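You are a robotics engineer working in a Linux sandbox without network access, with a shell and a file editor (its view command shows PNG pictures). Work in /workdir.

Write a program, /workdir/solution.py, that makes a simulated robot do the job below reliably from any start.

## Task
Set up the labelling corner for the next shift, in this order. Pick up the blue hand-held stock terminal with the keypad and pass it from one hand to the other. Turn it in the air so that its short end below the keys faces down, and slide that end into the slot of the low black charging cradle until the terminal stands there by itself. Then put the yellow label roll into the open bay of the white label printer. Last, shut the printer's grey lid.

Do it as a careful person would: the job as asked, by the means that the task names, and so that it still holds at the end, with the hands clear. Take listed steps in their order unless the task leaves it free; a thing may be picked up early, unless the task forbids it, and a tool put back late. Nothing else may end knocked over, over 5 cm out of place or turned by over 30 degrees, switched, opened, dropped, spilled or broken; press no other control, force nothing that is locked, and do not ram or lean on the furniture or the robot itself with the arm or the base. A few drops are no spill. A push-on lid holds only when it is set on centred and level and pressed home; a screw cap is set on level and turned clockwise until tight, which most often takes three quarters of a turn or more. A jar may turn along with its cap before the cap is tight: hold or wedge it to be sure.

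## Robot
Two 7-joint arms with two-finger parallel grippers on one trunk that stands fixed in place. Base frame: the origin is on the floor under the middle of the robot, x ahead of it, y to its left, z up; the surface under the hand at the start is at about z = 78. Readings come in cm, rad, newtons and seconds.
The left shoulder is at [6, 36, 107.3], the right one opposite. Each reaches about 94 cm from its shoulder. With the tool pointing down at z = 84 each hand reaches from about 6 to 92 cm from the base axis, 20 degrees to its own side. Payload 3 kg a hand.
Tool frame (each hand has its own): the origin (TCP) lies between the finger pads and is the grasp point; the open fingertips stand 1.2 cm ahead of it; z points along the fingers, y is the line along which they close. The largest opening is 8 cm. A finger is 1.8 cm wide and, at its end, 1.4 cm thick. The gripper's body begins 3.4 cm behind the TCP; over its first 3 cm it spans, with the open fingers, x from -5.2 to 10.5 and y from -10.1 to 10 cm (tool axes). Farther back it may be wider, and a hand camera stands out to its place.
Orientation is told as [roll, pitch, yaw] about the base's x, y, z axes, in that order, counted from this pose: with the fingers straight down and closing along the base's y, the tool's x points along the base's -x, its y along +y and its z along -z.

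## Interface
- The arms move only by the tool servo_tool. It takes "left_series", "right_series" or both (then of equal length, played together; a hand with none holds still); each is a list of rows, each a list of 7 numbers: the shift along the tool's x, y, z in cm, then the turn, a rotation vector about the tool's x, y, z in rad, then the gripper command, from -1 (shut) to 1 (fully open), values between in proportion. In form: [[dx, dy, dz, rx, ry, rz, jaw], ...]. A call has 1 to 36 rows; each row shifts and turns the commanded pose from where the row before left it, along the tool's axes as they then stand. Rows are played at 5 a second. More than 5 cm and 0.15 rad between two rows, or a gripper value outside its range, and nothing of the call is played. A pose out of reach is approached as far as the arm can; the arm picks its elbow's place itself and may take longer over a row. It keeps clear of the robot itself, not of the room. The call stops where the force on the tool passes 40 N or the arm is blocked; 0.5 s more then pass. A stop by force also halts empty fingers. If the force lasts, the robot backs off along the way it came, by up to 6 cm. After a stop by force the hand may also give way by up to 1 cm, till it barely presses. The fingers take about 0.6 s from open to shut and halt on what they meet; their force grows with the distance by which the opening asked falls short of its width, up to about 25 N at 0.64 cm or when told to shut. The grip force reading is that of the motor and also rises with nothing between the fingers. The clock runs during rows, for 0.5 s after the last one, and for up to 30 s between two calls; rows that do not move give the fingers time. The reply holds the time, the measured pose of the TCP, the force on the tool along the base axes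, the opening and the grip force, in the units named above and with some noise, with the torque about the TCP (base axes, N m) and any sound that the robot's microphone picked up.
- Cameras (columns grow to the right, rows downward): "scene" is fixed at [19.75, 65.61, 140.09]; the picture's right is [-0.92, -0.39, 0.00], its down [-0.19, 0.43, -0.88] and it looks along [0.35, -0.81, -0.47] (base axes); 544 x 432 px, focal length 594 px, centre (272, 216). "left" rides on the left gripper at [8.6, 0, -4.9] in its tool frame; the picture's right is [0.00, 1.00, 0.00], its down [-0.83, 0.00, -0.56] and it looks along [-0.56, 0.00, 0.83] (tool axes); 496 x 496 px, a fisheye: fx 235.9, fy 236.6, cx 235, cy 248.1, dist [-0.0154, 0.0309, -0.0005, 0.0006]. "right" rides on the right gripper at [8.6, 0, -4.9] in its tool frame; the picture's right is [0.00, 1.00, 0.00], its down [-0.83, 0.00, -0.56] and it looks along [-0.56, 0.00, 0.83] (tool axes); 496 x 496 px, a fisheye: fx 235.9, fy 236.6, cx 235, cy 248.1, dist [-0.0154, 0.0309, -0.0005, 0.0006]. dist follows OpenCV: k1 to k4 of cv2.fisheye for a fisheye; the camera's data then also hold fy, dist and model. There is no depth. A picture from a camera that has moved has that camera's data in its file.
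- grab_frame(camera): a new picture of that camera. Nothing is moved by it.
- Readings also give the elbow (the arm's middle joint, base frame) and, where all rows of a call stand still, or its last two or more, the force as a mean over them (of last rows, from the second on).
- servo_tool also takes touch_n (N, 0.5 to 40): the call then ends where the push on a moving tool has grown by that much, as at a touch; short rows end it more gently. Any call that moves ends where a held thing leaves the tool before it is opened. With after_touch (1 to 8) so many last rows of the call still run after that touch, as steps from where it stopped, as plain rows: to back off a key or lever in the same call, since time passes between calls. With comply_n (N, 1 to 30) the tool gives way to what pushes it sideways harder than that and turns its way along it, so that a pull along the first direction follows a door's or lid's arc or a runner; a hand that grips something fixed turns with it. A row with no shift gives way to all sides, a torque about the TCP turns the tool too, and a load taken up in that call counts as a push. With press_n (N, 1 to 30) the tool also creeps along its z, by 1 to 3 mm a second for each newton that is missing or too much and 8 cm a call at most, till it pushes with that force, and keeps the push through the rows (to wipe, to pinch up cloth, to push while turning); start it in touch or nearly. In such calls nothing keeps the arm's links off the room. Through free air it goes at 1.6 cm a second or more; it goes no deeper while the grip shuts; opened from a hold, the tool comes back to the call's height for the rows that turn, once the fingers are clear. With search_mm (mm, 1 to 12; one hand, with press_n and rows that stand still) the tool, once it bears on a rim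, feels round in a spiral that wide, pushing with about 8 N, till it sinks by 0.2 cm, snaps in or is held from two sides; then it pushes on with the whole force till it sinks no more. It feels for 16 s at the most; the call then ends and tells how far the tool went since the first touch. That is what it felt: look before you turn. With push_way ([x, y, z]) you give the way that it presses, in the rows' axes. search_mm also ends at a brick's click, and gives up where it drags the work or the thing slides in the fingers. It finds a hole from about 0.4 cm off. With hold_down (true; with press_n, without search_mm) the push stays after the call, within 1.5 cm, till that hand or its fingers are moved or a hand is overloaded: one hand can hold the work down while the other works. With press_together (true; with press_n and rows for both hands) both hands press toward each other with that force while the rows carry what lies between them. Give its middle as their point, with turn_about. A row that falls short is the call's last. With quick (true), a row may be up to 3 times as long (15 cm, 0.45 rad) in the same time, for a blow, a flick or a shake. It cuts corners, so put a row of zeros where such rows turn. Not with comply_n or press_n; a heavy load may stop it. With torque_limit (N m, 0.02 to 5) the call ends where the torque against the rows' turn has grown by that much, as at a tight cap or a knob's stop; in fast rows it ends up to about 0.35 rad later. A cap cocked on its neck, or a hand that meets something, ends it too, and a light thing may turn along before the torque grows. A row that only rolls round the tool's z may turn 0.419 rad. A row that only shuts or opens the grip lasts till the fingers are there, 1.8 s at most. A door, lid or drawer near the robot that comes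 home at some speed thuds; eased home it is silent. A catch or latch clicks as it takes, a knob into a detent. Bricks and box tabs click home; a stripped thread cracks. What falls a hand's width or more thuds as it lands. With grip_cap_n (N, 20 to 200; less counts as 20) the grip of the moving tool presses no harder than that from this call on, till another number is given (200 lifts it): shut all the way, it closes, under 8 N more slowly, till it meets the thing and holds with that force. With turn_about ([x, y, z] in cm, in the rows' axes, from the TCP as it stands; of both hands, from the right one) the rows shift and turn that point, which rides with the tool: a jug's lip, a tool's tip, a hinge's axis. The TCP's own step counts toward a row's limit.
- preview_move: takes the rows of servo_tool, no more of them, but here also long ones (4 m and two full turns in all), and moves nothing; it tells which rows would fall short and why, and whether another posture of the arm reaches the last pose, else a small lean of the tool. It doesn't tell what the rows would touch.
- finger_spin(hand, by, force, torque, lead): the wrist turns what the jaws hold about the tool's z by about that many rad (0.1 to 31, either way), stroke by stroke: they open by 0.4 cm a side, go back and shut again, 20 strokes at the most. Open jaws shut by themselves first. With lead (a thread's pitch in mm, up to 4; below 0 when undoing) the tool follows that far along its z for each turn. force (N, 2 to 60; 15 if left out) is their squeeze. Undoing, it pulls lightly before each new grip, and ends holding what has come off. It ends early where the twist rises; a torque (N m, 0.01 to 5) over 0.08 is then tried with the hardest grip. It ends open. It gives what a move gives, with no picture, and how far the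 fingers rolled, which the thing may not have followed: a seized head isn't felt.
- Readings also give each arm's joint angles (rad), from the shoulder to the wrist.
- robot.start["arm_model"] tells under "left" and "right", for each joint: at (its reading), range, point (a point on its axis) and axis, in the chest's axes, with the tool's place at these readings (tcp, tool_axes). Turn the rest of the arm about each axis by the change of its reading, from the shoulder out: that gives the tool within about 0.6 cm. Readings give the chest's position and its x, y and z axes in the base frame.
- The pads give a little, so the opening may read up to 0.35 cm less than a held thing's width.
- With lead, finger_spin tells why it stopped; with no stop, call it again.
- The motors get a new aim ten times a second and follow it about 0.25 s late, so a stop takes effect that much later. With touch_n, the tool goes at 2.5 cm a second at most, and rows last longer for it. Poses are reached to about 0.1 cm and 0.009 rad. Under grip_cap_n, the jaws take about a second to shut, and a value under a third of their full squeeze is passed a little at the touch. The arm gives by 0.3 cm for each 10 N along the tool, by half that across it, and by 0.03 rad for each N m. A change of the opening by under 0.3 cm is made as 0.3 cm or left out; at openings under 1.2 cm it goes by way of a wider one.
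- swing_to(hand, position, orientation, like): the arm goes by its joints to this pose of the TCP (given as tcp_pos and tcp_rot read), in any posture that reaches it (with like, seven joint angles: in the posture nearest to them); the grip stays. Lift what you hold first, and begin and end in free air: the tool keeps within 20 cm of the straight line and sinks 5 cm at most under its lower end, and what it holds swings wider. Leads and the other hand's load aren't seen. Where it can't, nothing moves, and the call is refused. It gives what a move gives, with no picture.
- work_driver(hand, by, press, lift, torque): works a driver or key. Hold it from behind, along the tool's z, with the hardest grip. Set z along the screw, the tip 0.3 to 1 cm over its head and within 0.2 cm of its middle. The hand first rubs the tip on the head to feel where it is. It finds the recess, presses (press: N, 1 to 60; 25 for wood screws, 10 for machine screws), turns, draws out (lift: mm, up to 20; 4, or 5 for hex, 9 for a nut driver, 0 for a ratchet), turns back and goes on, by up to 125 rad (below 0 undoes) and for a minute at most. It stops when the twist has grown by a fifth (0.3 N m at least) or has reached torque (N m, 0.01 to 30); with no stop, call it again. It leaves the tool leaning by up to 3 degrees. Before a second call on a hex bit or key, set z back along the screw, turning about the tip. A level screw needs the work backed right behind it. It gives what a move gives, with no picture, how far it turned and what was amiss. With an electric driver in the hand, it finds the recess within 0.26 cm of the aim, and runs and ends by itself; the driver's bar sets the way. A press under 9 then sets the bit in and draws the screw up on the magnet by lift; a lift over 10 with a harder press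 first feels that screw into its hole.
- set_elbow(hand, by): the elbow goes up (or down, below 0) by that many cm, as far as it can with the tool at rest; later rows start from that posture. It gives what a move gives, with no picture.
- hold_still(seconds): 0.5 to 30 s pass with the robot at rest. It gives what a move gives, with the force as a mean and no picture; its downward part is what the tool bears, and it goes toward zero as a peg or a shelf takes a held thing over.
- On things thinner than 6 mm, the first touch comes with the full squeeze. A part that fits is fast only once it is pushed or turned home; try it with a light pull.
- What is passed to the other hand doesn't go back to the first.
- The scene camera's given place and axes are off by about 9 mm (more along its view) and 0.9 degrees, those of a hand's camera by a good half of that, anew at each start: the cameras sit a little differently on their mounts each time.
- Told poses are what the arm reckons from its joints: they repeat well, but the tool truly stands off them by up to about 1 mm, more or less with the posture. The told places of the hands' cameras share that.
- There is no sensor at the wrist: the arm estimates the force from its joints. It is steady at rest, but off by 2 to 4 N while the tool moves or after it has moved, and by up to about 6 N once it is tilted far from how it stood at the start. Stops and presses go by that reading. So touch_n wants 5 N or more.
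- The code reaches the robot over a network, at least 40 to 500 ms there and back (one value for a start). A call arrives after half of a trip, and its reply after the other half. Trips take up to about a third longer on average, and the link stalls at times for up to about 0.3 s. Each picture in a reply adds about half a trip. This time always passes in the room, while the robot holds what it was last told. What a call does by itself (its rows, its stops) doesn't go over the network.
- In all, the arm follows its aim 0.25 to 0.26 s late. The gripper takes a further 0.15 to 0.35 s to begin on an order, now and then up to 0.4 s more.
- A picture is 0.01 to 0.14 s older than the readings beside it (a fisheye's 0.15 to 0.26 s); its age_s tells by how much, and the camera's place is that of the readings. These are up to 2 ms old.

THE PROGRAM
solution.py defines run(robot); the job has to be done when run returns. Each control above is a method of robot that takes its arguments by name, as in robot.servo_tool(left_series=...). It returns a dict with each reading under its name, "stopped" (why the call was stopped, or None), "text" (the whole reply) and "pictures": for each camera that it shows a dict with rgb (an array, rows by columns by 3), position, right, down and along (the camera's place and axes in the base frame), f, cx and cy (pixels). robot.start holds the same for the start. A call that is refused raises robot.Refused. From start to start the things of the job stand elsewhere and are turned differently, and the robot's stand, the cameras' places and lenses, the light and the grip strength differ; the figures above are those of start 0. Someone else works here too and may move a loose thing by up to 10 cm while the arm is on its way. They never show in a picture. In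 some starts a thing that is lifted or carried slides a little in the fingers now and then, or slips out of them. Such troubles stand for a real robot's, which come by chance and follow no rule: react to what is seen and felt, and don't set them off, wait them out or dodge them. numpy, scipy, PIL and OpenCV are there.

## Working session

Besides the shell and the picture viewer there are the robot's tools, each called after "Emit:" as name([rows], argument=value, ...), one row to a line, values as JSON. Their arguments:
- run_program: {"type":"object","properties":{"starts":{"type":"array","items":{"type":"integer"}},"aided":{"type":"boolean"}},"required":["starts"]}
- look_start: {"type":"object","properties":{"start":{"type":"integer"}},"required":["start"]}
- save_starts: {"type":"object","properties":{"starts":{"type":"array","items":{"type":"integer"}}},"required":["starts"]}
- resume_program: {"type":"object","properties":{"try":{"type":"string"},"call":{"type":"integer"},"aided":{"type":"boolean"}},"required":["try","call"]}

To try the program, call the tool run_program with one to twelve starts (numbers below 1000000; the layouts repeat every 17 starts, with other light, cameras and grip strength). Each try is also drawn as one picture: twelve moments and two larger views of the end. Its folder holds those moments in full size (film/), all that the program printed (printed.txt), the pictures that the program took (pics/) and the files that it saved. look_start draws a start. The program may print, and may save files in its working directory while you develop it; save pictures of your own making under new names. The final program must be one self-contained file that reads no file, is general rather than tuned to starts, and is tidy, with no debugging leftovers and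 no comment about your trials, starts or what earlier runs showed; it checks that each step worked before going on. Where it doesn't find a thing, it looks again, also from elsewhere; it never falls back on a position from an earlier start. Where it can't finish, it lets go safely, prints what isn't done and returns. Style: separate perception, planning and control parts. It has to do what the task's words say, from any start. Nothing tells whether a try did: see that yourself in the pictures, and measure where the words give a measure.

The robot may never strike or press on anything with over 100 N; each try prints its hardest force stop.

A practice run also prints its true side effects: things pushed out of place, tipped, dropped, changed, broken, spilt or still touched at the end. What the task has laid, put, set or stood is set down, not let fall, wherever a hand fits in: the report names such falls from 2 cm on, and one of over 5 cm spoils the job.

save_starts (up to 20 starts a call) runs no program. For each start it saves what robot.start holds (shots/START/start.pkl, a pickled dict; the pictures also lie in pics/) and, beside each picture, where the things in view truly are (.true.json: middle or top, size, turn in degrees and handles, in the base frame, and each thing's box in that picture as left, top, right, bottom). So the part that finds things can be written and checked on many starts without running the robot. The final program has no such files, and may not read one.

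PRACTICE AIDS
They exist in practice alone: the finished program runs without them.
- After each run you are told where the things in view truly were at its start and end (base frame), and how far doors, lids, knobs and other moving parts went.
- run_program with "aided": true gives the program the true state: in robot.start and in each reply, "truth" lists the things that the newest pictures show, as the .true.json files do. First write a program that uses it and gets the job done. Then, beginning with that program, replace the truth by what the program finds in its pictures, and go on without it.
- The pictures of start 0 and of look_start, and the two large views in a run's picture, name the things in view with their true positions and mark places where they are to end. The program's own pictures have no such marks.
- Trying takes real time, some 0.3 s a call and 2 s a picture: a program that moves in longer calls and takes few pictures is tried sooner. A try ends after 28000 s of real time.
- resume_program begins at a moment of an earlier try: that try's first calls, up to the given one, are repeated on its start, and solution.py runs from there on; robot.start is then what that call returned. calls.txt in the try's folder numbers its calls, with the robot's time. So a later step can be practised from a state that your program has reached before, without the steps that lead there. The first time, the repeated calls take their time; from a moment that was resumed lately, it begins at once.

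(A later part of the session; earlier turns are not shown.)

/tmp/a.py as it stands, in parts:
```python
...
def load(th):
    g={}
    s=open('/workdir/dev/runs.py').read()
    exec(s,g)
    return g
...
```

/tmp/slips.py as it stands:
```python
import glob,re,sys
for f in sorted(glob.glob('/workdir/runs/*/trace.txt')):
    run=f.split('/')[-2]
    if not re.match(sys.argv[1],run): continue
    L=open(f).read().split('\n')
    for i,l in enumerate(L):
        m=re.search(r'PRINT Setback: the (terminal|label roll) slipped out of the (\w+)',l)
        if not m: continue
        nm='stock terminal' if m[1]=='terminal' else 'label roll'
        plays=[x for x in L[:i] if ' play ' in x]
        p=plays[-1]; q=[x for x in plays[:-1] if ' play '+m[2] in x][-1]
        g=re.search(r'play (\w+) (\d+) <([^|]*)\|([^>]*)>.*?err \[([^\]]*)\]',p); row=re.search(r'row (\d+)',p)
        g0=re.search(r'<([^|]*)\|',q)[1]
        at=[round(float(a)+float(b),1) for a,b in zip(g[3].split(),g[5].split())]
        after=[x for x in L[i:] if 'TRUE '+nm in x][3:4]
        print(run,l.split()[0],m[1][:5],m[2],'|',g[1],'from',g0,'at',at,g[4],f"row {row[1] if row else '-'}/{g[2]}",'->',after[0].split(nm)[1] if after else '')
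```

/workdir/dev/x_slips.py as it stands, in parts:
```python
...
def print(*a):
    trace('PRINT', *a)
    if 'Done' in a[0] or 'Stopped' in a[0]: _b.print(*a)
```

View /tmp/last.png

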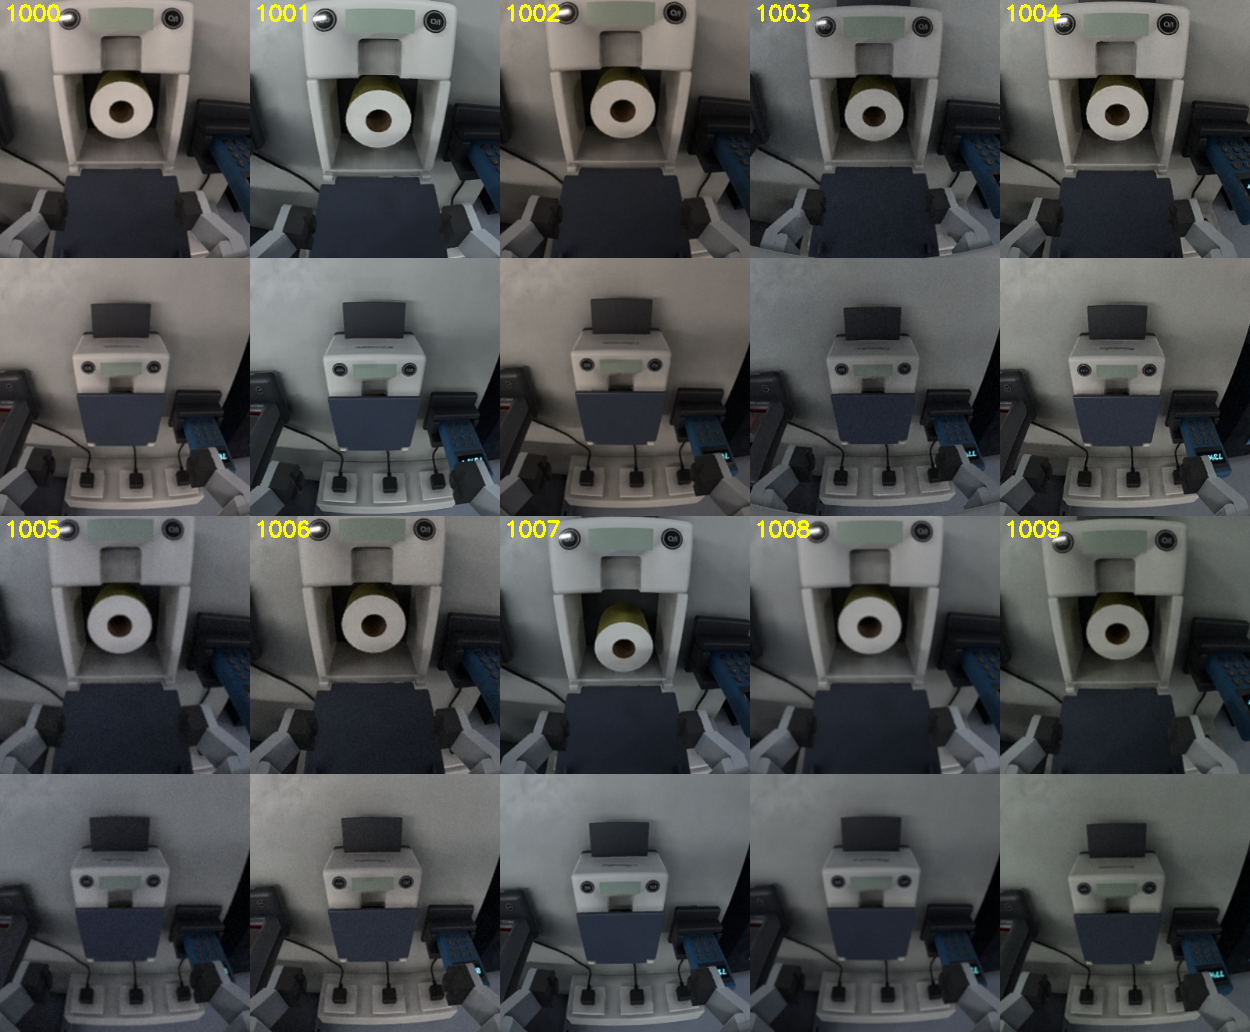

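```bash
cd /workdir && python /tmp/slips.py '0(0|1[0-7]|23|24)' | cut -c1-230; cat > /tmp/track.py <<'E'
import sys,glob,json
for f in sorted(glob.glob('/workdir/runs/'+sys.argv[1]+'/pics/*_left.json')):
    d=json.load(open(f)); print(f.split('/')[-1][:3], [round(x) for x in d['position']], end=' | ')
print()
E
for s in 1003 1006 1009; do echo == $s; python /tmp/track.py 026_start$s; done
```

```text
008_start13 #58 termi left | left from 42.03 4.88 96.09 at [44.7, 7.4, 100.2] 0.0 0.0 -89.8 row 6/22 ->  [52.9, -8.0, 79.3] 73.00 90
011_start10 #93 label right | right from 38.56 -25.16 83.64 at [38.6, -25.2, 89.7] -0.2 0.5 -29.8 row -/3 ->  [38.5, -25.1, 81.1] 168.00 0
011_start12 #39 termi right | right from 43.56 3.02 85.68 at [42.1, -4.4, 88.7] 0.0 -24.9 90.0 row 16/17 ->  [42.6, -0.8, 79.2] -29.00 90
011_start13 #62 termi left | left from 42.06 4.25 91.04 at [57.8, 19.9, 100.8] 0.0 -0.0 -89.9 row 25/27 ->  [55.7, 8.1, 81.5] 170.00 90
011_start14 #55 termi left | left from 38.03 0.77 91.25 at [45.5, 7.7, 93.1] 0.0 -0.0 -90.0 row 10/19 ->  [43.4, 0.7, 79.2] -58.00 90
011_start16 #59 termi left | left from 52.90 15.06 95.13 at [62.7, 15.0, 99.0] 0.0 -0.0 -89.8 row 5/9 ->  [51.0, 16.7, 79.3] -91.00 90
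011_start7 #61 termi left | left from 33.95 4.27 90.95 at [57.7, 14.6, 95.3] 0.0 -0.0 -89.3 row 25/25 ->  [65.3, 16.2, 79.4] -123.00 90
012_start13 #64 termi right | right from 48.62 7.97 84.20 at [48.3, 7.7, 84.2] -0.0 -0.3 0.0 row 1/6 ->  [50.0, 8.0, 79.2] -89.00 90
012_start13 #184 termi right | right from 40.88 -7.85 79.72 at [40.9, -7.9, 84.2] 0.0 0.2 -0.1 row 3/3 ->  [42.1, -7.4, 79.2] -85.00 90
012_start16 #108 termi left | left from 42.06 0.71 91.22 at [50.0, 11.2, 98.3] 0.0 -0.0 -90.1 row 18/25 ->  [47.5, 0.4, 79.2] -171.00 90
012_start16 #141 termi left | left from 46.61 6.22 79.93 at [46.6, 6.2, 84.4] 0.0 0.0 -81.0 row 3/3 ->  [47.6, 0.1, 79.2] -171.00 90
012_start16 #177 termi left | left from 46.71 5.88 84.21 at [38.3, 2.7, 86.6] 0.0 -1.2 0.0 row 11/19 ->  [44.2, -0.8, 79.2] -138.00 90
012_start16 #211 termi left | left from 44.29 -0.81 79.71 at [44.3, -0.8, 84.1] -0.1 0.3 -48.4 row 3/3 ->  [44.2, -0.8, 79.2] -138.00 90
012_start16 #244 termi left | left from 44.33 -0.83 79.74 at [44.3, -0.8, 84.2] 0.0 -0.2 -48.1 row 3/3 ->  [44.3, -0.4, 79.2] -138.00 90
012_start16 #300 termi left | left from 41.61 0.04 84.17 at [44.7, 4.3, 87.2] -0.0 -70.8 -0.1 row 5/16 ->  [40.3, 2.4, 79.2] -87.00 90
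012_start7 #580 termi right | right from 37.43 7.96 79.72 at [37.4, 8.0, 84.2] -0.2 -0.1 0.0 row 3/3 ->  [42.0, 7.9, 79.2] -90.00 90
012_start7 #3275 termi right | right from 42.07 7.98 79.75 at [42.0, 7.9, 84.2] 0.1 -0.1 -0.3 row 3/3 ->  [42.0, 8.0, 79.2] -89.00 90
012_start7 #5478 termi right | right from 42.00 8.07 79.72 at [41.9, 8.1, 84.2] 0.1 -0.2 -0.1 row 3/3 ->  [41.8, 7.1, 79.2] -92.00 90
012_start7 #5539 termi right | right from 40.64 7.11 84.20 at [40.7, 7.3, 83.7] -0.0 0.3 0.0 row 1/1 ->  [41.9, 6.9, 79.2] -93.00 90
012_start7 #5574 termi right | right from 40.75 6.94 79.71 at [40.8, 6.9, 84.2] -0.0 -0.2 -3.2 row 3/3 ->  [41.9, 6.9, 79.2] -91.00 90
012_start7 #8317 termi right | right from 41.92 8.11 79.72 at [41.9, 8.1, 84.2] 0.0 0.0 -0.1 row 3/3 ->  [42.0, 8.0, 79.2] -89.00 90
012_start7 #12142 termi right | right from 41.94 8.01 79.67 at [41.9, 8.0, 84.2] 0.0 0.0 0.1 row 3/3 ->  [42.1, 8.2, 79.2] -90.00 90
013_start14 #37 termi right | right from 43.61 3.05 79.79 at [43.5, 3.0, 84.3] 0.0 -0.4 -0.1 row 3/3 ->  [44.4, 2.7, 79.2] -91.00 90
014_start18 #40 termi right | right from 43.60 3.00 84.25 at [42.0, -5.2, 89.1] 0.0 -24.9 90.0 row 18/18 ->  [42.9, -2.4, 79.2] -19.00 90
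014_start19 #49 termi right | right from 42.00 -5.26 88.96 at [42.0, -5.3, 89.0] 0.0 -25.1 90.0 row -/1 ->  [40.9, -4.0, 79.2] 24.00 90
014_start19 #75 termi right | right from 41.36 -5.02 79.69 at [41.3, -5.0, 84.2] -0.3 0.2 113.9 row 3/3 ->  [40.8, -3.8, 79.2] 24.00 90
014_start19 #120 termi left | left from 42.08 0.80 91.21 at [48.9, 9.8, 93.7] 0.0 -0.0 -90.3 row 12/19 ->  [47.7, 3.3, 79.2] -52.00 90
014_start19 #177 termi left | left from 52.41 15.13 94.62 at [64.6, 15.1, 98.7] -0.0 -51.4 -0.2 row 7/9 ->  [48.8, 49.6, 19.9] 61.00 90
014_start21 #37 termi right | right from 43.53 3.00 79.73 at [43.6, 3.0, 84.2] 0.2 -0.1 -0.4 row 3/3 ->  [44.7, 3.1, 79.2] -90.00 90
014_start21 #64 termi right | right from 43.40 3.09 84.24 at [38.3, -8.5, 88.7] 0.0 -24.8 90.0 row 17/17 ->  [38.2, -5.3, 79.2] -5.00 90
014_start21 #109 termi left | left from 37.92 -3.21 91.42 at [46.3, 6.6, 93.5] 0.1 -0.0 -89.9 row 11/19 ->  [44.1, -0.9, 79.2] -47.00 90
014_start23 #75 termi left | left from 53.30 14.86 95.45 at [71.2, 14.9, 99.6] 0.1 -0.4 -90.1 row 9/9 ->  [56.6, 15.1, 79.3] -115.00 90
014_start23 #117 termi left | left from 52.59 14.95 95.60 at [68.3, 14.9, 99.6] -0.1 -59.6 -0.0 row 8/9 ->  [66.1, 18.0, 81.5] 25.00 90
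015_start25 #39 termi right | right from 43.44 -1.99 84.18 at [40.6, -3.7, 86.8] 0.0 -25.0 90.0 row 10/17 ->  [42.8, -1.7, 79.2] -44.00 90
015_start25 #87 termi left | left from 52.91 9.97 92.86 at [70.3, 9.9, 97.2] 0.1 -0.0 -90.0 row 10/10 ->  [67.5, 8.2, 85.7] -91.00 0
015_start32 #39 termi right | right from 48.62 8.03 84.20 at [42.1, -1.1, 88.9] 0.0 -25.3 90.0 row 17/17 ->  [42.4, 2.7, 79.2] -37.00 90
023_start70 #42 termi right | right from 43.59 2.98 84.18 at [42.5, -3.0, 88.0] 0.0 -25.4 90.0 row 14/18 ->  [43.1, -0.1, 79.2] -49.00 90
023_start70 #86 termi left | left from 42.09 0.73 91.14 at [47.9, 8.3, 93.0] 0.0 -0.0 -90.0 row 11/19 ->  [44.0, 1.6, 79.2] -46.00 90
023_start75 #42 termi right | right from 48.55 3.01 84.20 at [46.6, 3.0, 85.1] 0.0 -24.5 90.0 row 4/17 ->  [49.7, 3.0, 79.2] -89.00 90
023_start77 #63 termi left | left from 53.00 15.06 94.42 at [68.3, 14.9, 96.3] 0.1 -0.0 -89.9 row 8/9 ->  [60.0, 13.1, 79.2] -86.00 90
023_start77 #114 termi left | left from 41.76 0.04 79.71 at [41.8, 0.0, 84.2] -0.0 38.0 -0.6 row 3/3 ->  [37.1, -0.1, 79.2] -90.00 90
023_start79 #42 termi right | right from 40.88 3.03 84.40 at [35.0, -11.7, 82.9] 0.0 23.8 60.0 row 18/18 ->  [37.0, -8.8, 79.2] -30.00 90
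023_start79 #90 termi left | left from 52.95 14.92 94.46 at [63.4, 14.8, 94.5] 0.0 -0.0 -89.8 row 6/9 ->  [61.6, 13.9, 79.2] -90.00 90
023_start79 #166 termi left | left from 41.15 -10.46 84.18 at [41.2, -10.5, 92.4] -0.0 -51.9 0.5 row 5/23 ->  [38.0, -8.0, 79.2] -98.00 90
== 1003
000 [55, 27, 121] | 005 [43, 26, 112] | 008 [59, 30, 110] | 012 [50, 11, 110] | 033 [36, 45, 117] | 087 [40, 7, 109] | 091 [44, 17, 109] | 096 [53, 10, 97] | 099 [52, 10, 91] | 105 [53, 10, 87] | 119 [38, 0, 99] | 122 [38, 0, 92] | 128 [38, 0, 89] | 143 [34, -2, 109] | 146 [38, 9, 109] | 152 [38, 1, 98] | 155 [38, 1, 92] | 161 [38, 1, 88] | 167 [44, 15, 89] | 170 [61, 15, 93] | 173 [65, 15, 92] | 177 [66, 15, 87] | 184 [49, 15, 108] | 
== 1006
000 [50, 24, 122] | 005 [43, 26, 112] | 008 [59, 30, 110] | 012 [50, 11, 110] | 034 [36, 45, 117] | 080 [53, 24, 99] | 092 [49, 15, 108] | 096 [43, 26, 112] | 101 [53, 10, 109] | 104 [57, 20, 109] | 109 [60, 14, 100] | 113 [60, 14, 93] | 119 [60, 14, 90] | 132 [38, 4, 99] | 135 [38, 4, 92] | 141 [38, 4, 89] | 152 [32, -1, 109] | 156 [36, 9, 109] | 161 [38, 4, 99] | 165 [38, 4, 92] | 170 [38, 4, 89] | 178 [32, -1, 109] | 181 [36, 9, 109] | 187 [38, 4, 99] | 190 [38, 4, 92] | 196 [38, 4, 89] | 201 [43, 15, 90] | 204 [61, 15, 94] | 208 [64, 15, 93] | 211 [65, 15, 89] | 218 [49, 15, 108] | 
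== 1009
000 [53, 29, 117] | 005 [43, 26, 112] | 008 [59, 30, 110] | 012 [50, 11, 110] | 033 [36, 45, 117] | 088 [39, 6, 109] | 091 [43, 17, 109] | 096 [52, 10, 97] | 100 [52, 10, 91] | 106 [52, 10, 87] | 119 [40, 0, 97] | 122 [40, 0, 91] | 128 [40, 0, 87] | 134 [45, 15, 88] | 137 [63, 15, 92] | 141 [66, 15, 91] | 144 [67, 15, 86] | 151 [49, 15, 108] | 
```

Emit:
run_program(starts=[1010,1011,1012,1013,1014,1015,1016,1017,1018,1019,1020,1021], aided=false)

```text
start 1010: the program ran to its end; ended at 211 s after 130 calls; force stops 0; side effects: none; picture: runs/027_start1010/film.png
truly, at the start (base frame, cm): stock terminal middle [49.8, 3.0, 79.2], turned -90.0 degrees; charging cradle well top [80.0, 15.0, 79.8], turned -90.0 degrees; label roll middle [44.6, -10.3, 81.1], turned -57.0 degrees; printer roll bay top [74.7, -1.0, 79.4], turned -90.0 degrees; printer lid middle [81.3, -1.0, 92.9], turned to 100.0 degrees (shut 0.0, open 100.0); price checker middle [76.0, -25.0, 88.0], turned -90.0 degrees; price checker clear key middle [72.2, -27.8, 81.2], slid to -0.0 (shut 0.0, open 0.2); price checker power key middle [72.2, -22.2, 81.2], slid to -0.0 (shut 0.0, open 0.2); print key middle [65.2, -5.0, 87.0], slid to -0.0 (shut 0.0, open 0.2); kids wash bottle middle [65.2, -53.9, 90.8], turned -87.0 degrees; dome cap middle [62.0, -49.3, 86.1], turned 88.0 degrees; rubber stamp middle [50.0, -30.0, 81.9], turned -90.0 degrees; dome cap middle [72.7, -53.5, 91.1], turned -87.0 degrees; kids wash bottle middle [69.5, -49.5, 86.1], turned 88.0 degrees; printer power key middle [65.2, 3.0, 87.0], slid to -0.0 (shut 0.0, open 0.2); kids wash bottle middle [66.7, -51.1, 81.2], turned -100.0 degrees
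truly, at the end (base frame, cm): stock terminal middle [80.2, 15.0, 87.6], turned -90.0 degrees; label roll middle [74.4, -1.0, 82.5], turned -57.0 degrees; printer lid middle [74.7, -1.0, 87.4], turned to -0.0 degrees (shut 0.0, open 100.0); kids wash bottle middle [65.2, -53.9, 90.8], turned -87.0 degrees; dome cap middle [62.0, -49.3, 86.1], turned 88.0 degrees; rubber stamp middle [50.0, -30.0, 81.9], turned -90.0 degrees; kids wash bottle middle [64.9, -64.7, 91.4], turned -100.0 degrees; kids wash bottle middle [67.6, -58.5, 86.3], turned -84.0 degrees; dome cap middle [72.7, -53.5, 91.1], turned -87.0 degrees; kids wash bottle middle [66.7, -51.1, 81.2], turned -100.0 degrees; kids wash bottle middle [69.5, -49.5, 86.1], turned 88.0 degrees; dome cap middle [63.2, -59.2, 81.5], turned -102.0 degrees; slotted basket middle [67.8, -62.5, 88.5], turned -90.0 degrees; dome cap middle [71.9, -66.7, 93.3], turned -100.0 degrees
truly, parts that move: printer lid turns from 0 (shut) to 100 (open) degrees: 100 at the start, -0 to 100 on the way, -0 at the end; price checker clear key slides from 0 (shut) to 2 (open) mm: -0 at the start, -0 to -0 on the way, -0 at the end; price checker power key slides from 0 (shut) to 2 (open) mm: -0 at the start, -0 to -0 on the way, -0 at the end; print key slides from 0 (shut) to 2 (open) mm: -0 at the start, -0 to -0 on the way, -0 at the end; printer power key slides from 0 (shut) to 2 (open) mm: -0 at the start, -0 to -0 on the way, -0 at the end; terminal one key slides from 0 (shut) to 2 (open) mm: -0 at the start, -0 to -0 on the way, -0 at the end; terminal four key slides from 0 (shut) to 2 (open) mm: -0 at the start, -0 to -0 on the way, -0 at the end; terminal seven key slides from 0 (shut) to 2 (open) mm: -0 at the start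, -0 to -0 on the way, -0 at the end
Done: the terminal stands in its cradle, the roll is in the printer and the lid is shut.

start 1011: the program ran to its end; ended at 261 s after 152 calls; force stops 0; side effects: none; picture: runs/027_start1011/film.png
truly, at the start (base frame, cm): stock terminal middle [44.7, -2.0, 79.2], turned -90.0 degrees; charging cradle well top [75.0, 10.0, 79.8], turned -90.0 degrees; label roll middle [24.5, -24.2, 81.1], turned 129.0 degrees; printer roll bay top [69.8, -6.0, 79.4], turned -90.0 degrees; printer lid middle [76.3, -6.0, 92.9], turned to 100.0 degrees (shut 0.0, open 100.0); print key middle [60.2, -10.0, 87.0], slid to -0.0 (shut 0.0, open 0.2); price checker middle [71.0, -30.0, 88.0], turned -90.0 degrees; printer power key middle [60.2, -2.0, 87.0], slid to -0.0 (shut 0.0, open 0.2); price checker power key middle [67.2, -27.2, 81.2], slid to -0.0 (shut 0.0, open 0.2); price checker clear key middle [67.2, -32.8, 81.2], slid to -0.0 (shut 0.0, open 0.2); charging cradle middle [75.0, 10.0, 81.8], turned -90.0 degrees; rubber stamp middle [45.0, -35.0, 81.9], turned -90.0 degrees; label printer middle [64.5, -6.0, 82.9], turned -90.0 degrees; terminal three key middle [45.6, -3.8, 80.4], slid to -0.0 (shut 0.0, open 0.2); charging cradle plug middle [93.8, 10.5, 86.5], turned -90.0 degrees; terminal six key middle [44.1, -3.8, 80.4], slid to -0.0 (shut 0.0, open 0.2)
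truly, at the end (base frame, cm): stock terminal middle [75.1, 10.0, 87.6], turned -90.0 degrees; label roll middle [70.5, -6.1, 82.5], turned 110.0 degrees; printer lid middle [69.7, -6.0, 87.4], turned to -0.0 degrees (shut 0.0, open 100.0); kids wash bottle middle [60.2, -58.9, 90.8], turned -87.0 degrees; rubber stamp middle [45.0, -35.0, 81.9], turned -90.0 degrees; dome cap middle [57.0, -54.3, 86.1], turned 88.0 degrees; dome cap middle [67.7, -58.5, 91.1], turned -87.0 degrees; kids wash bottle middle [60.0, -69.7, 91.4], turned -100.0 degrees; kids wash bottle middle [64.5, -54.5, 86.1], turned 88.0 degrees; kids wash bottle middle [62.6, -63.5, 86.3], turned -84.0 degrees; kids wash bottle middle [61.7, -56.1, 81.2], turned -100.0 degrees; dome cap middle [58.2, -64.1, 81.5], turned -102.0 degrees; slotted basket middle [62.8, -67.5, 88.5], turned -90.0 degrees; price checker middle [71.0, -30.0, 88.0], turned -90.0 degrees; dome cap middle [66.9, -71.6, 93.3], turned -100.0 degrees; dome cap middle [70.0, -62.7, 85.6], turned -84.0 degrees
truly, parts that move: printer lid turns from 0 (shut) to 100 (open) degrees: 100 at the start, -0 to 100 on the way, -0 at the end; print key slides from 0 (shut) to 2 (open) mm: -0 at the start, -0 to -0 on the way, -0 at the end; printer power key slides from 0 (shut) to 2 (open) mm: -0 at the start, -0 to -0 on the way, -0 at the end; price checker power key slides from 0 (shut) to 2 (open) mm: -0 at the start, -0 to -0 on the way, -0 at the end; price checker clear key slides from 0 (shut) to 2 (open) mm: -0 at the start, -0 to -0 on the way, -0 at the end; terminal three key slides from 0 (shut) to 2 (open) mm: -0 at the start, -0 to -0 on the way, -0 at the end; terminal six key slides from 0 (shut) to 2 (open) mm: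 -0 at the start, -0 to -0 on the way, -0 at the end; terminal one key slides from 0 (shut) to 2 (open) mm: -0 at the start, -0 to -0 on the way, -0 at the end
Setback: the lid hasn't latched; trying again.
Done: the terminal stands in its cradle, the roll is in the printer and the lid is shut.

start 1012: the program ran to its end; ended at 188 s after 130 calls; force stops 0; side effects: none; picture: runs/027_start1012/film.png
truly, at the start (base frame, cm): stock terminal middle [44.8, 3.0, 79.2], turned -90.0 degrees; charging cradle well top [75.0, 15.0, 79.8], turned -90.0 degrees; label roll middle [46.4, -15.8, 81.1], turned 124.0 degrees; printer roll bay top [69.7, -1.0, 79.4], turned -90.0 degrees; printer lid middle [76.3, -1.0, 92.9], turned to 100.0 degrees (shut 0.0, open 100.0); print key middle [60.2, -5.0, 87.0], slid to -0.0 (shut 0.0, open 0.2); price checker middle [71.0, -25.0, 88.0], turned -90.0 degrees; rubber stamp middle [45.0, -30.0, 81.9], turned -90.0 degrees; price checker power key middle [67.2, -22.2, 81.2], slid to -0.0 (shut 0.0, open 0.2); printer power key middle [60.2, 3.0, 87.0], slid to -0.0 (shut 0.0, open 0.2); price checker clear key middle [67.2, -27.8, 81.2], slid to -0.0 (shut 0.0, open 0.2); label printer middle [64.5, -1.0, 82.9], turned -90.0 degrees; terminal three key middle [45.6, 1.2, 80.4], slid to -0.0 (shut 0.0, open 0.2); terminal six key middle [44.1, 1.2, 80.4], slid to -0.0 (shut 0.0, open 0.2); terminal nine key middle [42.6, 1.2, 80.4], slid to -0.0 (shut 0.0, open 0.2); terminal two key middle [45.6, 3.0, 80.4], slid to -0.0 (shut 0.0, open 0.2)
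truly, at the end (base frame, cm): stock terminal middle [75.0, 14.8, 87.6], turned -90.0 degrees; label roll middle [69.3, -0.8, 82.5], turned 94.0 degrees; printer lid middle [69.7, -1.0, 87.4], turned to -0.0 degrees (shut 0.0, open 100.0); kids wash bottle middle [60.2, -53.9, 90.8], turned -87.0 degrees; dome cap middle [57.0, -49.3, 86.1], turned 88.0 degrees; rubber stamp middle [45.0, -30.0, 81.9], turned -90.0 degrees; kids wash bottle middle [59.9, -64.7, 91.4], turned -100.0 degrees; dome cap middle [67.7, -53.5, 91.1], turned -87.0 degrees; kids wash bottle middle [62.6, -58.5, 86.3], turned -84.0 degrees; kids wash bottle middle [64.5, -49.5, 86.1], turned 88.0 degrees; kids wash bottle middle [61.7, -51.1, 81.2], turned -100.0 degrees; dome cap middle [58.2, -59.2, 81.5], turned -102.0 degrees; slotted basket middle [62.8, -62.5, 88.5], turned -90.0 degrees; dome cap middle [66.9, -66.7, 93.3], turned -100.0 degrees; dome cap middle [70.0, -57.7, 85.6], turned -84.0 degrees; dome cap middle [66.8, -66.1, 86.9], turned 104.0 degrees
truly, parts that move: printer lid turns from 0 (shut) to 100 (open) degrees: 100 at the start, -0 to 100 on the way, -0 at the end; print key slides from 0 (shut) to 2 (open) mm: -0 at the start, -0 to -0 on the way, -0 at the end; price checker power key slides from 0 (shut) to 2 (open) mm: -0 at the start, -0 to -0 on the way, -0 at the end; printer power key slides from 0 (shut) to 2 (open) mm: -0 at the start, -0 to -0 on the way, -0 at the end; price checker clear key slides from 0 (shut) to 2 (open) mm: -0 at the start, -0 to -0 on the way, -0 at the end; terminal three key slides from 0 (shut) to 2 (open) mm: -0 at the start, -0 to -0 on the way, -0 at the end; terminal six key slides from 0 (shut) to 2 (open) mm: -0 at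 the start, -0 to -0 on the way, -0 at the end; terminal nine key slides from 0 (shut) to 2 (open) mm: -0 at the start, -0 to -0 on the way, -0 at the end
Done: the terminal stands in its cradle, the roll is in the printer and the lid is shut.

start 1013: the program ran to its end; ended at 287 s after 159 calls; force stops 0; side effects: none; picture: runs/027_start1013/film.png
truly, at the start (base frame, cm): stock terminal middle [44.8, 3.0, 79.2], turned -90.0 degrees; charging cradle well top [75.0, 15.0, 79.8], turned -90.0 degrees; label roll middle [38.5, -25.2, 81.1], turned 170.0 degrees; printer roll bay top [69.7, -1.0, 79.4], turned -90.0 degrees; printer lid middle [76.3, -1.0, 92.9], turned to 100.0 degrees (shut 0.0, open 100.0); print key middle [60.2, -5.0, 87.0], slid to -0.0 (shut 0.0, open 0.2); price checker middle [71.0, -25.0, 88.0], turned -90.0 degrees; rubber stamp middle [45.0, -30.0, 81.9], turned -90.0 degrees; printer power key middle [60.2, 3.0, 87.0], slid to -0.0 (shut 0.0, open 0.2); price checker power key middle [67.2, -22.2, 81.2], slid to -0.0 (shut 0.0, open 0.2); price checker clear key middle [67.2, -27.8, 81.2], slid to -0.0 (shut 0.0, open 0.2); charging cradle middle [75.0, 15.0, 81.8], turned -90.0 degrees; dome cap middle [57.0, -49.3, 86.1], turned 88.0 degrees; kids wash bottle middle [60.2, -53.9, 90.8], turned -87.0 degrees; dome cap middle [67.7, -53.5, 91.1], turned -87.0 degrees; kids wash bottle middle [64.5, -49.5, 86.1], turned 88.0 degrees
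truly, at the end (base frame, cm): stock terminal middle [75.0, 15.0, 87.6], turned -87.0 degrees; charging cradle well top [75.0, 15.0, 79.8], turned -90.0 degrees; printer lid middle [69.7, -1.0, 87.4], turned to -0.0 degrees (shut 0.0, open 100.0); kids wash bottle middle [60.2, -53.9, 90.8], turned -87.0 degrees; dome cap middle [57.0, -49.3, 86.1], turned 88.0 degrees; rubber stamp middle [45.0, -30.0, 81.9], turned -90.0 degrees; kids wash bottle middle [59.9, -64.7, 91.4], turned -100.0 degrees; dome cap middle [67.7, -53.5, 91.1], turned -87.0 degrees; kids wash bottle middle [62.6, -58.5, 86.3], turned -84.0 degrees; kids wash bottle middle [64.5, -49.5, 86.1], turned 88.0 degrees; kids wash bottle middle [61.7, -51.1, 81.2], turned -100.0 degrees; dome cap middle [58.2, -59.2, 81.5], turned -102.0 degrees; slotted basket middle [62.8, -62.5, 88.5], turned -90.0 degrees; dome cap middle [66.9, -66.7, 93.3], turned -100.0 degrees; dome cap middle [70.0, -57.7, 85.6], turned -84.0 degrees; dome cap middle [66.8, -66.1, 86.9], turned 104.0 degrees
truly, parts that move: printer lid turns from 0 (shut) to 100 (open) degrees: 100 at the start, -0 to 100 on the way, -0 at the end; print key slides from 0 (shut) to 2 (open) mm: -0 at the start, -0 to -0 on the way, -0 at the end; printer power key slides from 0 (shut) to 2 (open) mm: -0 at the start, -0 to -0 on the way, -0 at the end; price checker power key slides from 0 (shut) to 2 (open) mm: -0 at the start, -0 to -0 on the way, -0 at the end; price checker clear key slides from 0 (shut) to 2 (open) mm: -0 at the start, -0 to -0 on the way, -0 at the end; terminal one key slides from 0 (shut) to 2 (open) mm: -0 at the start, -0 to -0 on the way, -0 at the end; terminal four key slides from 0 (shut) to 2 (open) mm: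 -0 at the start, -0 to -0 on the way, -0 at the end; terminal seven key slides from 0 (shut) to 2 (open) mm: -0 at the start, -0 to -0 on the way, -0 at the end
Setback: the terminal slipped out of the left hand; trying again.
Done: the terminal stands in its cradle, the roll is in the printer and the lid is shut.

start 1014: the program ran to its end; ended at 232 s after 128 calls; force stops 0; side effects: terminal on the floor; picture: runs/027_start1014/film.png
truly, at the start (base frame, cm): stock terminal middle [44.8, 3.0, 79.2], turned -90.0 degrees; charging cradle well top [75.0, 15.0, 79.8], turned -90.0 degrees; label roll middle [32.1, 5.0, 81.1], turned 91.0 degrees; printer roll bay top [69.7, -1.0, 79.4], turned -90.0 degrees; printer lid middle [76.3, -1.0, 92.9], turned to 100.0 degrees (shut 0.0, open 100.0); price checker middle [71.0, -25.0, 88.0], turned -90.0 degrees; print key middle [60.2, -5.0, 87.0], slid to -0.0 (shut 0.0, open 0.2); printer power key middle [60.2, 3.0, 87.0], slid to -0.0 (shut 0.0, open 0.2); price checker power key middle [67.2, -22.2, 81.2], slid to -0.0 (shut 0.0, open 0.2); price checker clear key middle [67.2, -27.8, 81.2], slid to -0.0 (shut 0.0, open 0.2); charging cradle middle [75.0, 15.0, 81.8], turned -90.0 degrees; label printer middle [64.5, -1.0, 82.9], turned -90.0 degrees; terminal one key middle [45.6, 4.8, 80.4], slid to -0.0 (shut 0.0, open 0.2); terminal four key middle [44.1, 4.8, 80.4], slid to -0.0 (shut 0.0, open 0.2); terminal seven key middle [42.6, 4.8, 80.4], slid to -0.0 (shut 0.0, open 0.2); terminal two key middle [45.6, 3.0, 80.4], slid to -0.0 (shut 0.0, open 0.2)
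truly, at the end (base frame, cm): charging cradle well top [75.2, 14.9, 79.8], turned -89.0 degrees; label roll middle [32.1, 5.0, 81.1], turned 91.0 degrees; printer lid middle [76.3, -1.0, 92.9], turned to 100.0 degrees (shut 0.0, open 100.0); kids wash bottle middle [60.2, -53.9, 90.8], turned -87.0 degrees; dome cap middle [57.0, -49.3, 86.1], turned 88.0 degrees; rubber stamp middle [45.0, -30.0, 81.9], turned -90.0 degrees; kids wash bottle middle [59.9, -64.7, 91.4], turned -100.0 degrees; dome cap middle [67.7, -53.5, 91.1], turned -87.0 degrees; kids wash bottle middle [62.6, -58.5, 86.3], turned -84.0 degrees; kids wash bottle middle [64.5, -49.5, 86.1], turned 88.0 degrees; kids wash bottle middle [61.7, -51.1, 81.2], turned -100.0 degrees; dome cap middle [58.2, -59.2, 81.5], turned -102.0 degrees; slotted basket middle [62.8, -62.5, 88.5], turned -90.0 degrees; dome cap middle [66.9, -66.7, 93.3], turned -100.0 degrees; kids wash bottle middle [59.6, -68.0, 86.1], turned 104.0 degrees; dome cap middle [70.0, -57.7, 85.6], turned -84.0 degrees
truly, parts that move: printer lid turns from 0 (shut) to 100 (open) degrees: 100 at the start, 100 to 100 on the way, 100 at the end; print key slides from 0 (shut) to 2 (open) mm: -0 at the start, -0 to -0 on the way, -0 at the end; printer power key slides from 0 (shut) to 2 (open) mm: -0 at the start, -0 to -0 on the way, -0 at the end; price checker power key slides from 0 (shut) to 2 (open) mm: -0 at the start, -0 to -0 on the way, -0 at the end; price checker clear key slides from 0 (shut) to 2 (open) mm: -0 at the start, -0 to -0 on the way, -0 at the end; terminal one key slides from 0 (shut) to 2 (open) mm: -0 at the start, -0 to -0 on the way, -0 at the end; terminal four key slides from 0 (shut) to 2 (open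) mm: -0 at the start, -0 to -0 on the way, -0 at the end; terminal seven key slides from 0 (shut) to 2 (open) mm: -0 at the start, -0 to -0 on the way, -0 at the end
Setback: the terminal slipped out of the left hand; trying again.
Setback: the terminal slipped out of the left hand; trying again.
Stopped because the terminal isn't to be found where it can be taken or used. Not done: docking the terminal, loading the roll, shutting the lid.

start 1015: the program ran to its end; ended at 199 s after 133 calls; force stops 0; side effects: none; picture: runs/027_start1015/film.png
truly, at the start (base frame, cm): stock terminal middle [44.8, 3.0, 79.2], turned -90.0 degrees; charging cradle well top [75.0, 15.0, 79.8], turned -90.0 degrees; label roll middle [23.9, -22.0, 81.1], turned -97.0 degrees; printer roll bay top [69.8, -1.0, 79.4], turned -90.0 degrees; printer lid middle [76.3, -1.0, 92.9], turned to 100.0 degrees (shut 0.0, open 100.0); price checker middle [71.0, -25.0, 88.0], turned -90.0 degrees; rubber stamp middle [45.0, -30.0, 81.9], turned -90.0 degrees; kids wash bottle middle [60.2, -53.9, 90.8], turned -87.0 degrees; dome cap middle [57.0, -49.3, 86.1], turned 88.0 degrees; price checker clear key middle [67.2, -27.8, 81.2], slid to -0.0 (shut 0.0, open 0.2); price checker power key middle [67.2, -22.2, 81.2], slid to -0.0 (shut 0.0, open 0.2); print key middle [60.2, -5.0, 87.0], slid to -0.0 (shut 0.0, open 0.2); printer power key middle [60.2, 3.0, 87.0], slid to -0.0 (shut 0.0, open 0.2); dome cap middle [67.7, -53.5, 91.1], turned -87.0 degrees; kids wash bottle middle [64.5, -49.5, 86.1], turned 88.0 degrees; kids wash bottle middle [61.7, -51.1, 81.2], turned -100.0 degrees
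truly, at the end (base frame, cm): stock terminal middle [75.0, 14.9, 87.6], turned -91.0 degrees; label roll middle [70.4, -1.0, 82.5], turned -123.0 degrees; printer lid middle [69.7, -1.0, 87.4], turned to -0.0 degrees (shut 0.0, open 100.0); kids wash bottle middle [60.2, -53.9, 90.8], turned -87.0 degrees; dome cap middle [57.0, -49.3, 86.1], turned 88.0 degrees; rubber stamp middle [45.0, -30.0, 81.9], turned -90.0 degrees; kids wash bottle middle [60.0, -64.7, 91.4], turned -100.0 degrees; dome cap middle [67.7, -53.5, 91.1], turned -87.0 degrees; kids wash bottle middle [62.6, -58.5, 86.3], turned -84.0 degrees; kids wash bottle middle [64.5, -49.5, 86.1], turned 88.0 degrees; kids wash bottle middle [61.7, -51.1, 81.2], turned -100.0 degrees; dome cap middle [58.2, -59.1, 81.5], turned -102.0 degrees; slotted basket middle [62.8, -62.5, 88.5], turned -90.0 degrees; dome cap middle [66.9, -66.6, 93.3], turned -100.0 degrees; dome cap middle [70.0, -57.7, 85.6], turned -84.0 degrees; dome cap middle [66.8, -66.0, 86.9], turned 105.0 degrees
truly, parts that move: printer lid turns from 0 (shut) to 100 (open) degrees: 100 at the start, -0 to 100 on the way, -0 at the end; price checker clear key slides from 0 (shut) to 2 (open) mm: -0 at the start, -0 to -0 on the way, -0 at the end; price checker power key slides from 0 (shut) to 2 (open) mm: -0 at the start, -0 to -0 on the way, -0 at the end; print key slides from 0 (shut) to 2 (open) mm: -0 at the start, -0 to -0 on the way, -0 at the end; printer power key slides from 0 (shut) to 2 (open) mm: -0 at the start, -0 to -0 on the way, -0 at the end; terminal one key slides from 0 (shut) to 2 (open) mm: -0 at the start, -0 to -0 on the way, -0 at the end; terminal four key slides from 0 (shut) to 2 (open) mm: -0 at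 the start, -0 to -0 on the way, -0 at the end; terminal seven key slides from 0 (shut) to 2 (open) mm: -0 at the start, -0 to -0 on the way, -0 at the end
Done: the terminal stands in its cradle, the roll is in the printer and the lid is shut.

start 1016: the program ran to its end; ended at 259 s after 129 calls; force stops 0; side effects: none; picture: runs/027_start1016/film.png
truly, at the start (base frame, cm): stock terminal middle [49.8, 8.0, 79.2], turned -90.0 degrees; charging cradle well top [80.0, 20.0, 79.8], turned -90.0 degrees; label roll middle [63.0, -26.3, 81.1], turned 20.0 degrees; printer roll bay top [74.8, 4.0, 79.4], turned -90.0 degrees; printer lid middle [81.3, 4.0, 92.9], turned to 100.0 degrees (shut 0.0, open 100.0); rubber stamp middle [50.0, -25.0, 81.9], turned -90.0 degrees; dome cap middle [62.0, -44.3, 86.1], turned 88.0 degrees; print key middle [65.2, 0.0, 87.0], slid to -0.0 (shut 0.0, open 0.2); kids wash bottle middle [65.2, -48.9, 90.8], turned -87.0 degrees; printer power key middle [65.2, 8.0, 87.0], slid to -0.0 (shut 0.0, open 0.2); price checker middle [76.0, -20.0, 88.0], turned -90.0 degrees; price checker clear key middle [72.2, -22.8, 81.2], slid to -0.0 (shut 0.0, open 0.2); price checker power key middle [72.2, -17.2, 81.2], slid to -0.0 (shut 0.0, open 0.2); kids wash bottle middle [69.5, -44.5, 86.1], turned 88.0 degrees; dome cap middle [72.7, -48.5, 91.1], turned -87.0 degrees; kids wash bottle middle [66.7, -46.1, 81.2], turned -100.0 degrees
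truly, at the end (base frame, cm): stock terminal middle [80.1, 20.0, 87.6], turned -90.0 degrees; charging cradle well top [80.0, 20.0, 79.8], turned -90.0 degrees; printer lid middle [74.7, 4.0, 87.4], turned to -0.0 degrees (shut 0.0, open 100.0); kids wash bottle middle [65.2, -48.9, 90.8], turned -87.0 degrees; dome cap middle [62.0, -44.3, 86.1], turned 88.0 degrees; kids wash bottle middle [64.9, -59.7, 91.4], turned -100.0 degrees; rubber stamp middle [50.0, -25.0, 81.9], turned -90.0 degrees; kids wash bottle middle [67.6, -53.5, 86.3], turned -84.0 degrees; dome cap middle [72.7, -48.5, 91.1], turned -87.0 degrees; kids wash bottle middle [66.7, -46.1, 81.2], turned -100.0 degrees; dome cap middle [63.2, -54.2, 81.5], turned -102.0 degrees; kids wash bottle middle [64.6, -63.0, 86.1], turned 104.0 degrees; kids wash bottle middle [69.5, -44.5, 86.1], turned 88.0 degrees; slotted basket middle [67.8, -57.5, 88.5], turned -90.0 degrees; dome cap middle [71.9, -61.7, 93.3], turned -100.0 degrees; kids wash bottle middle [66.3, -70.4, 89.3], turned -83.0 degrees
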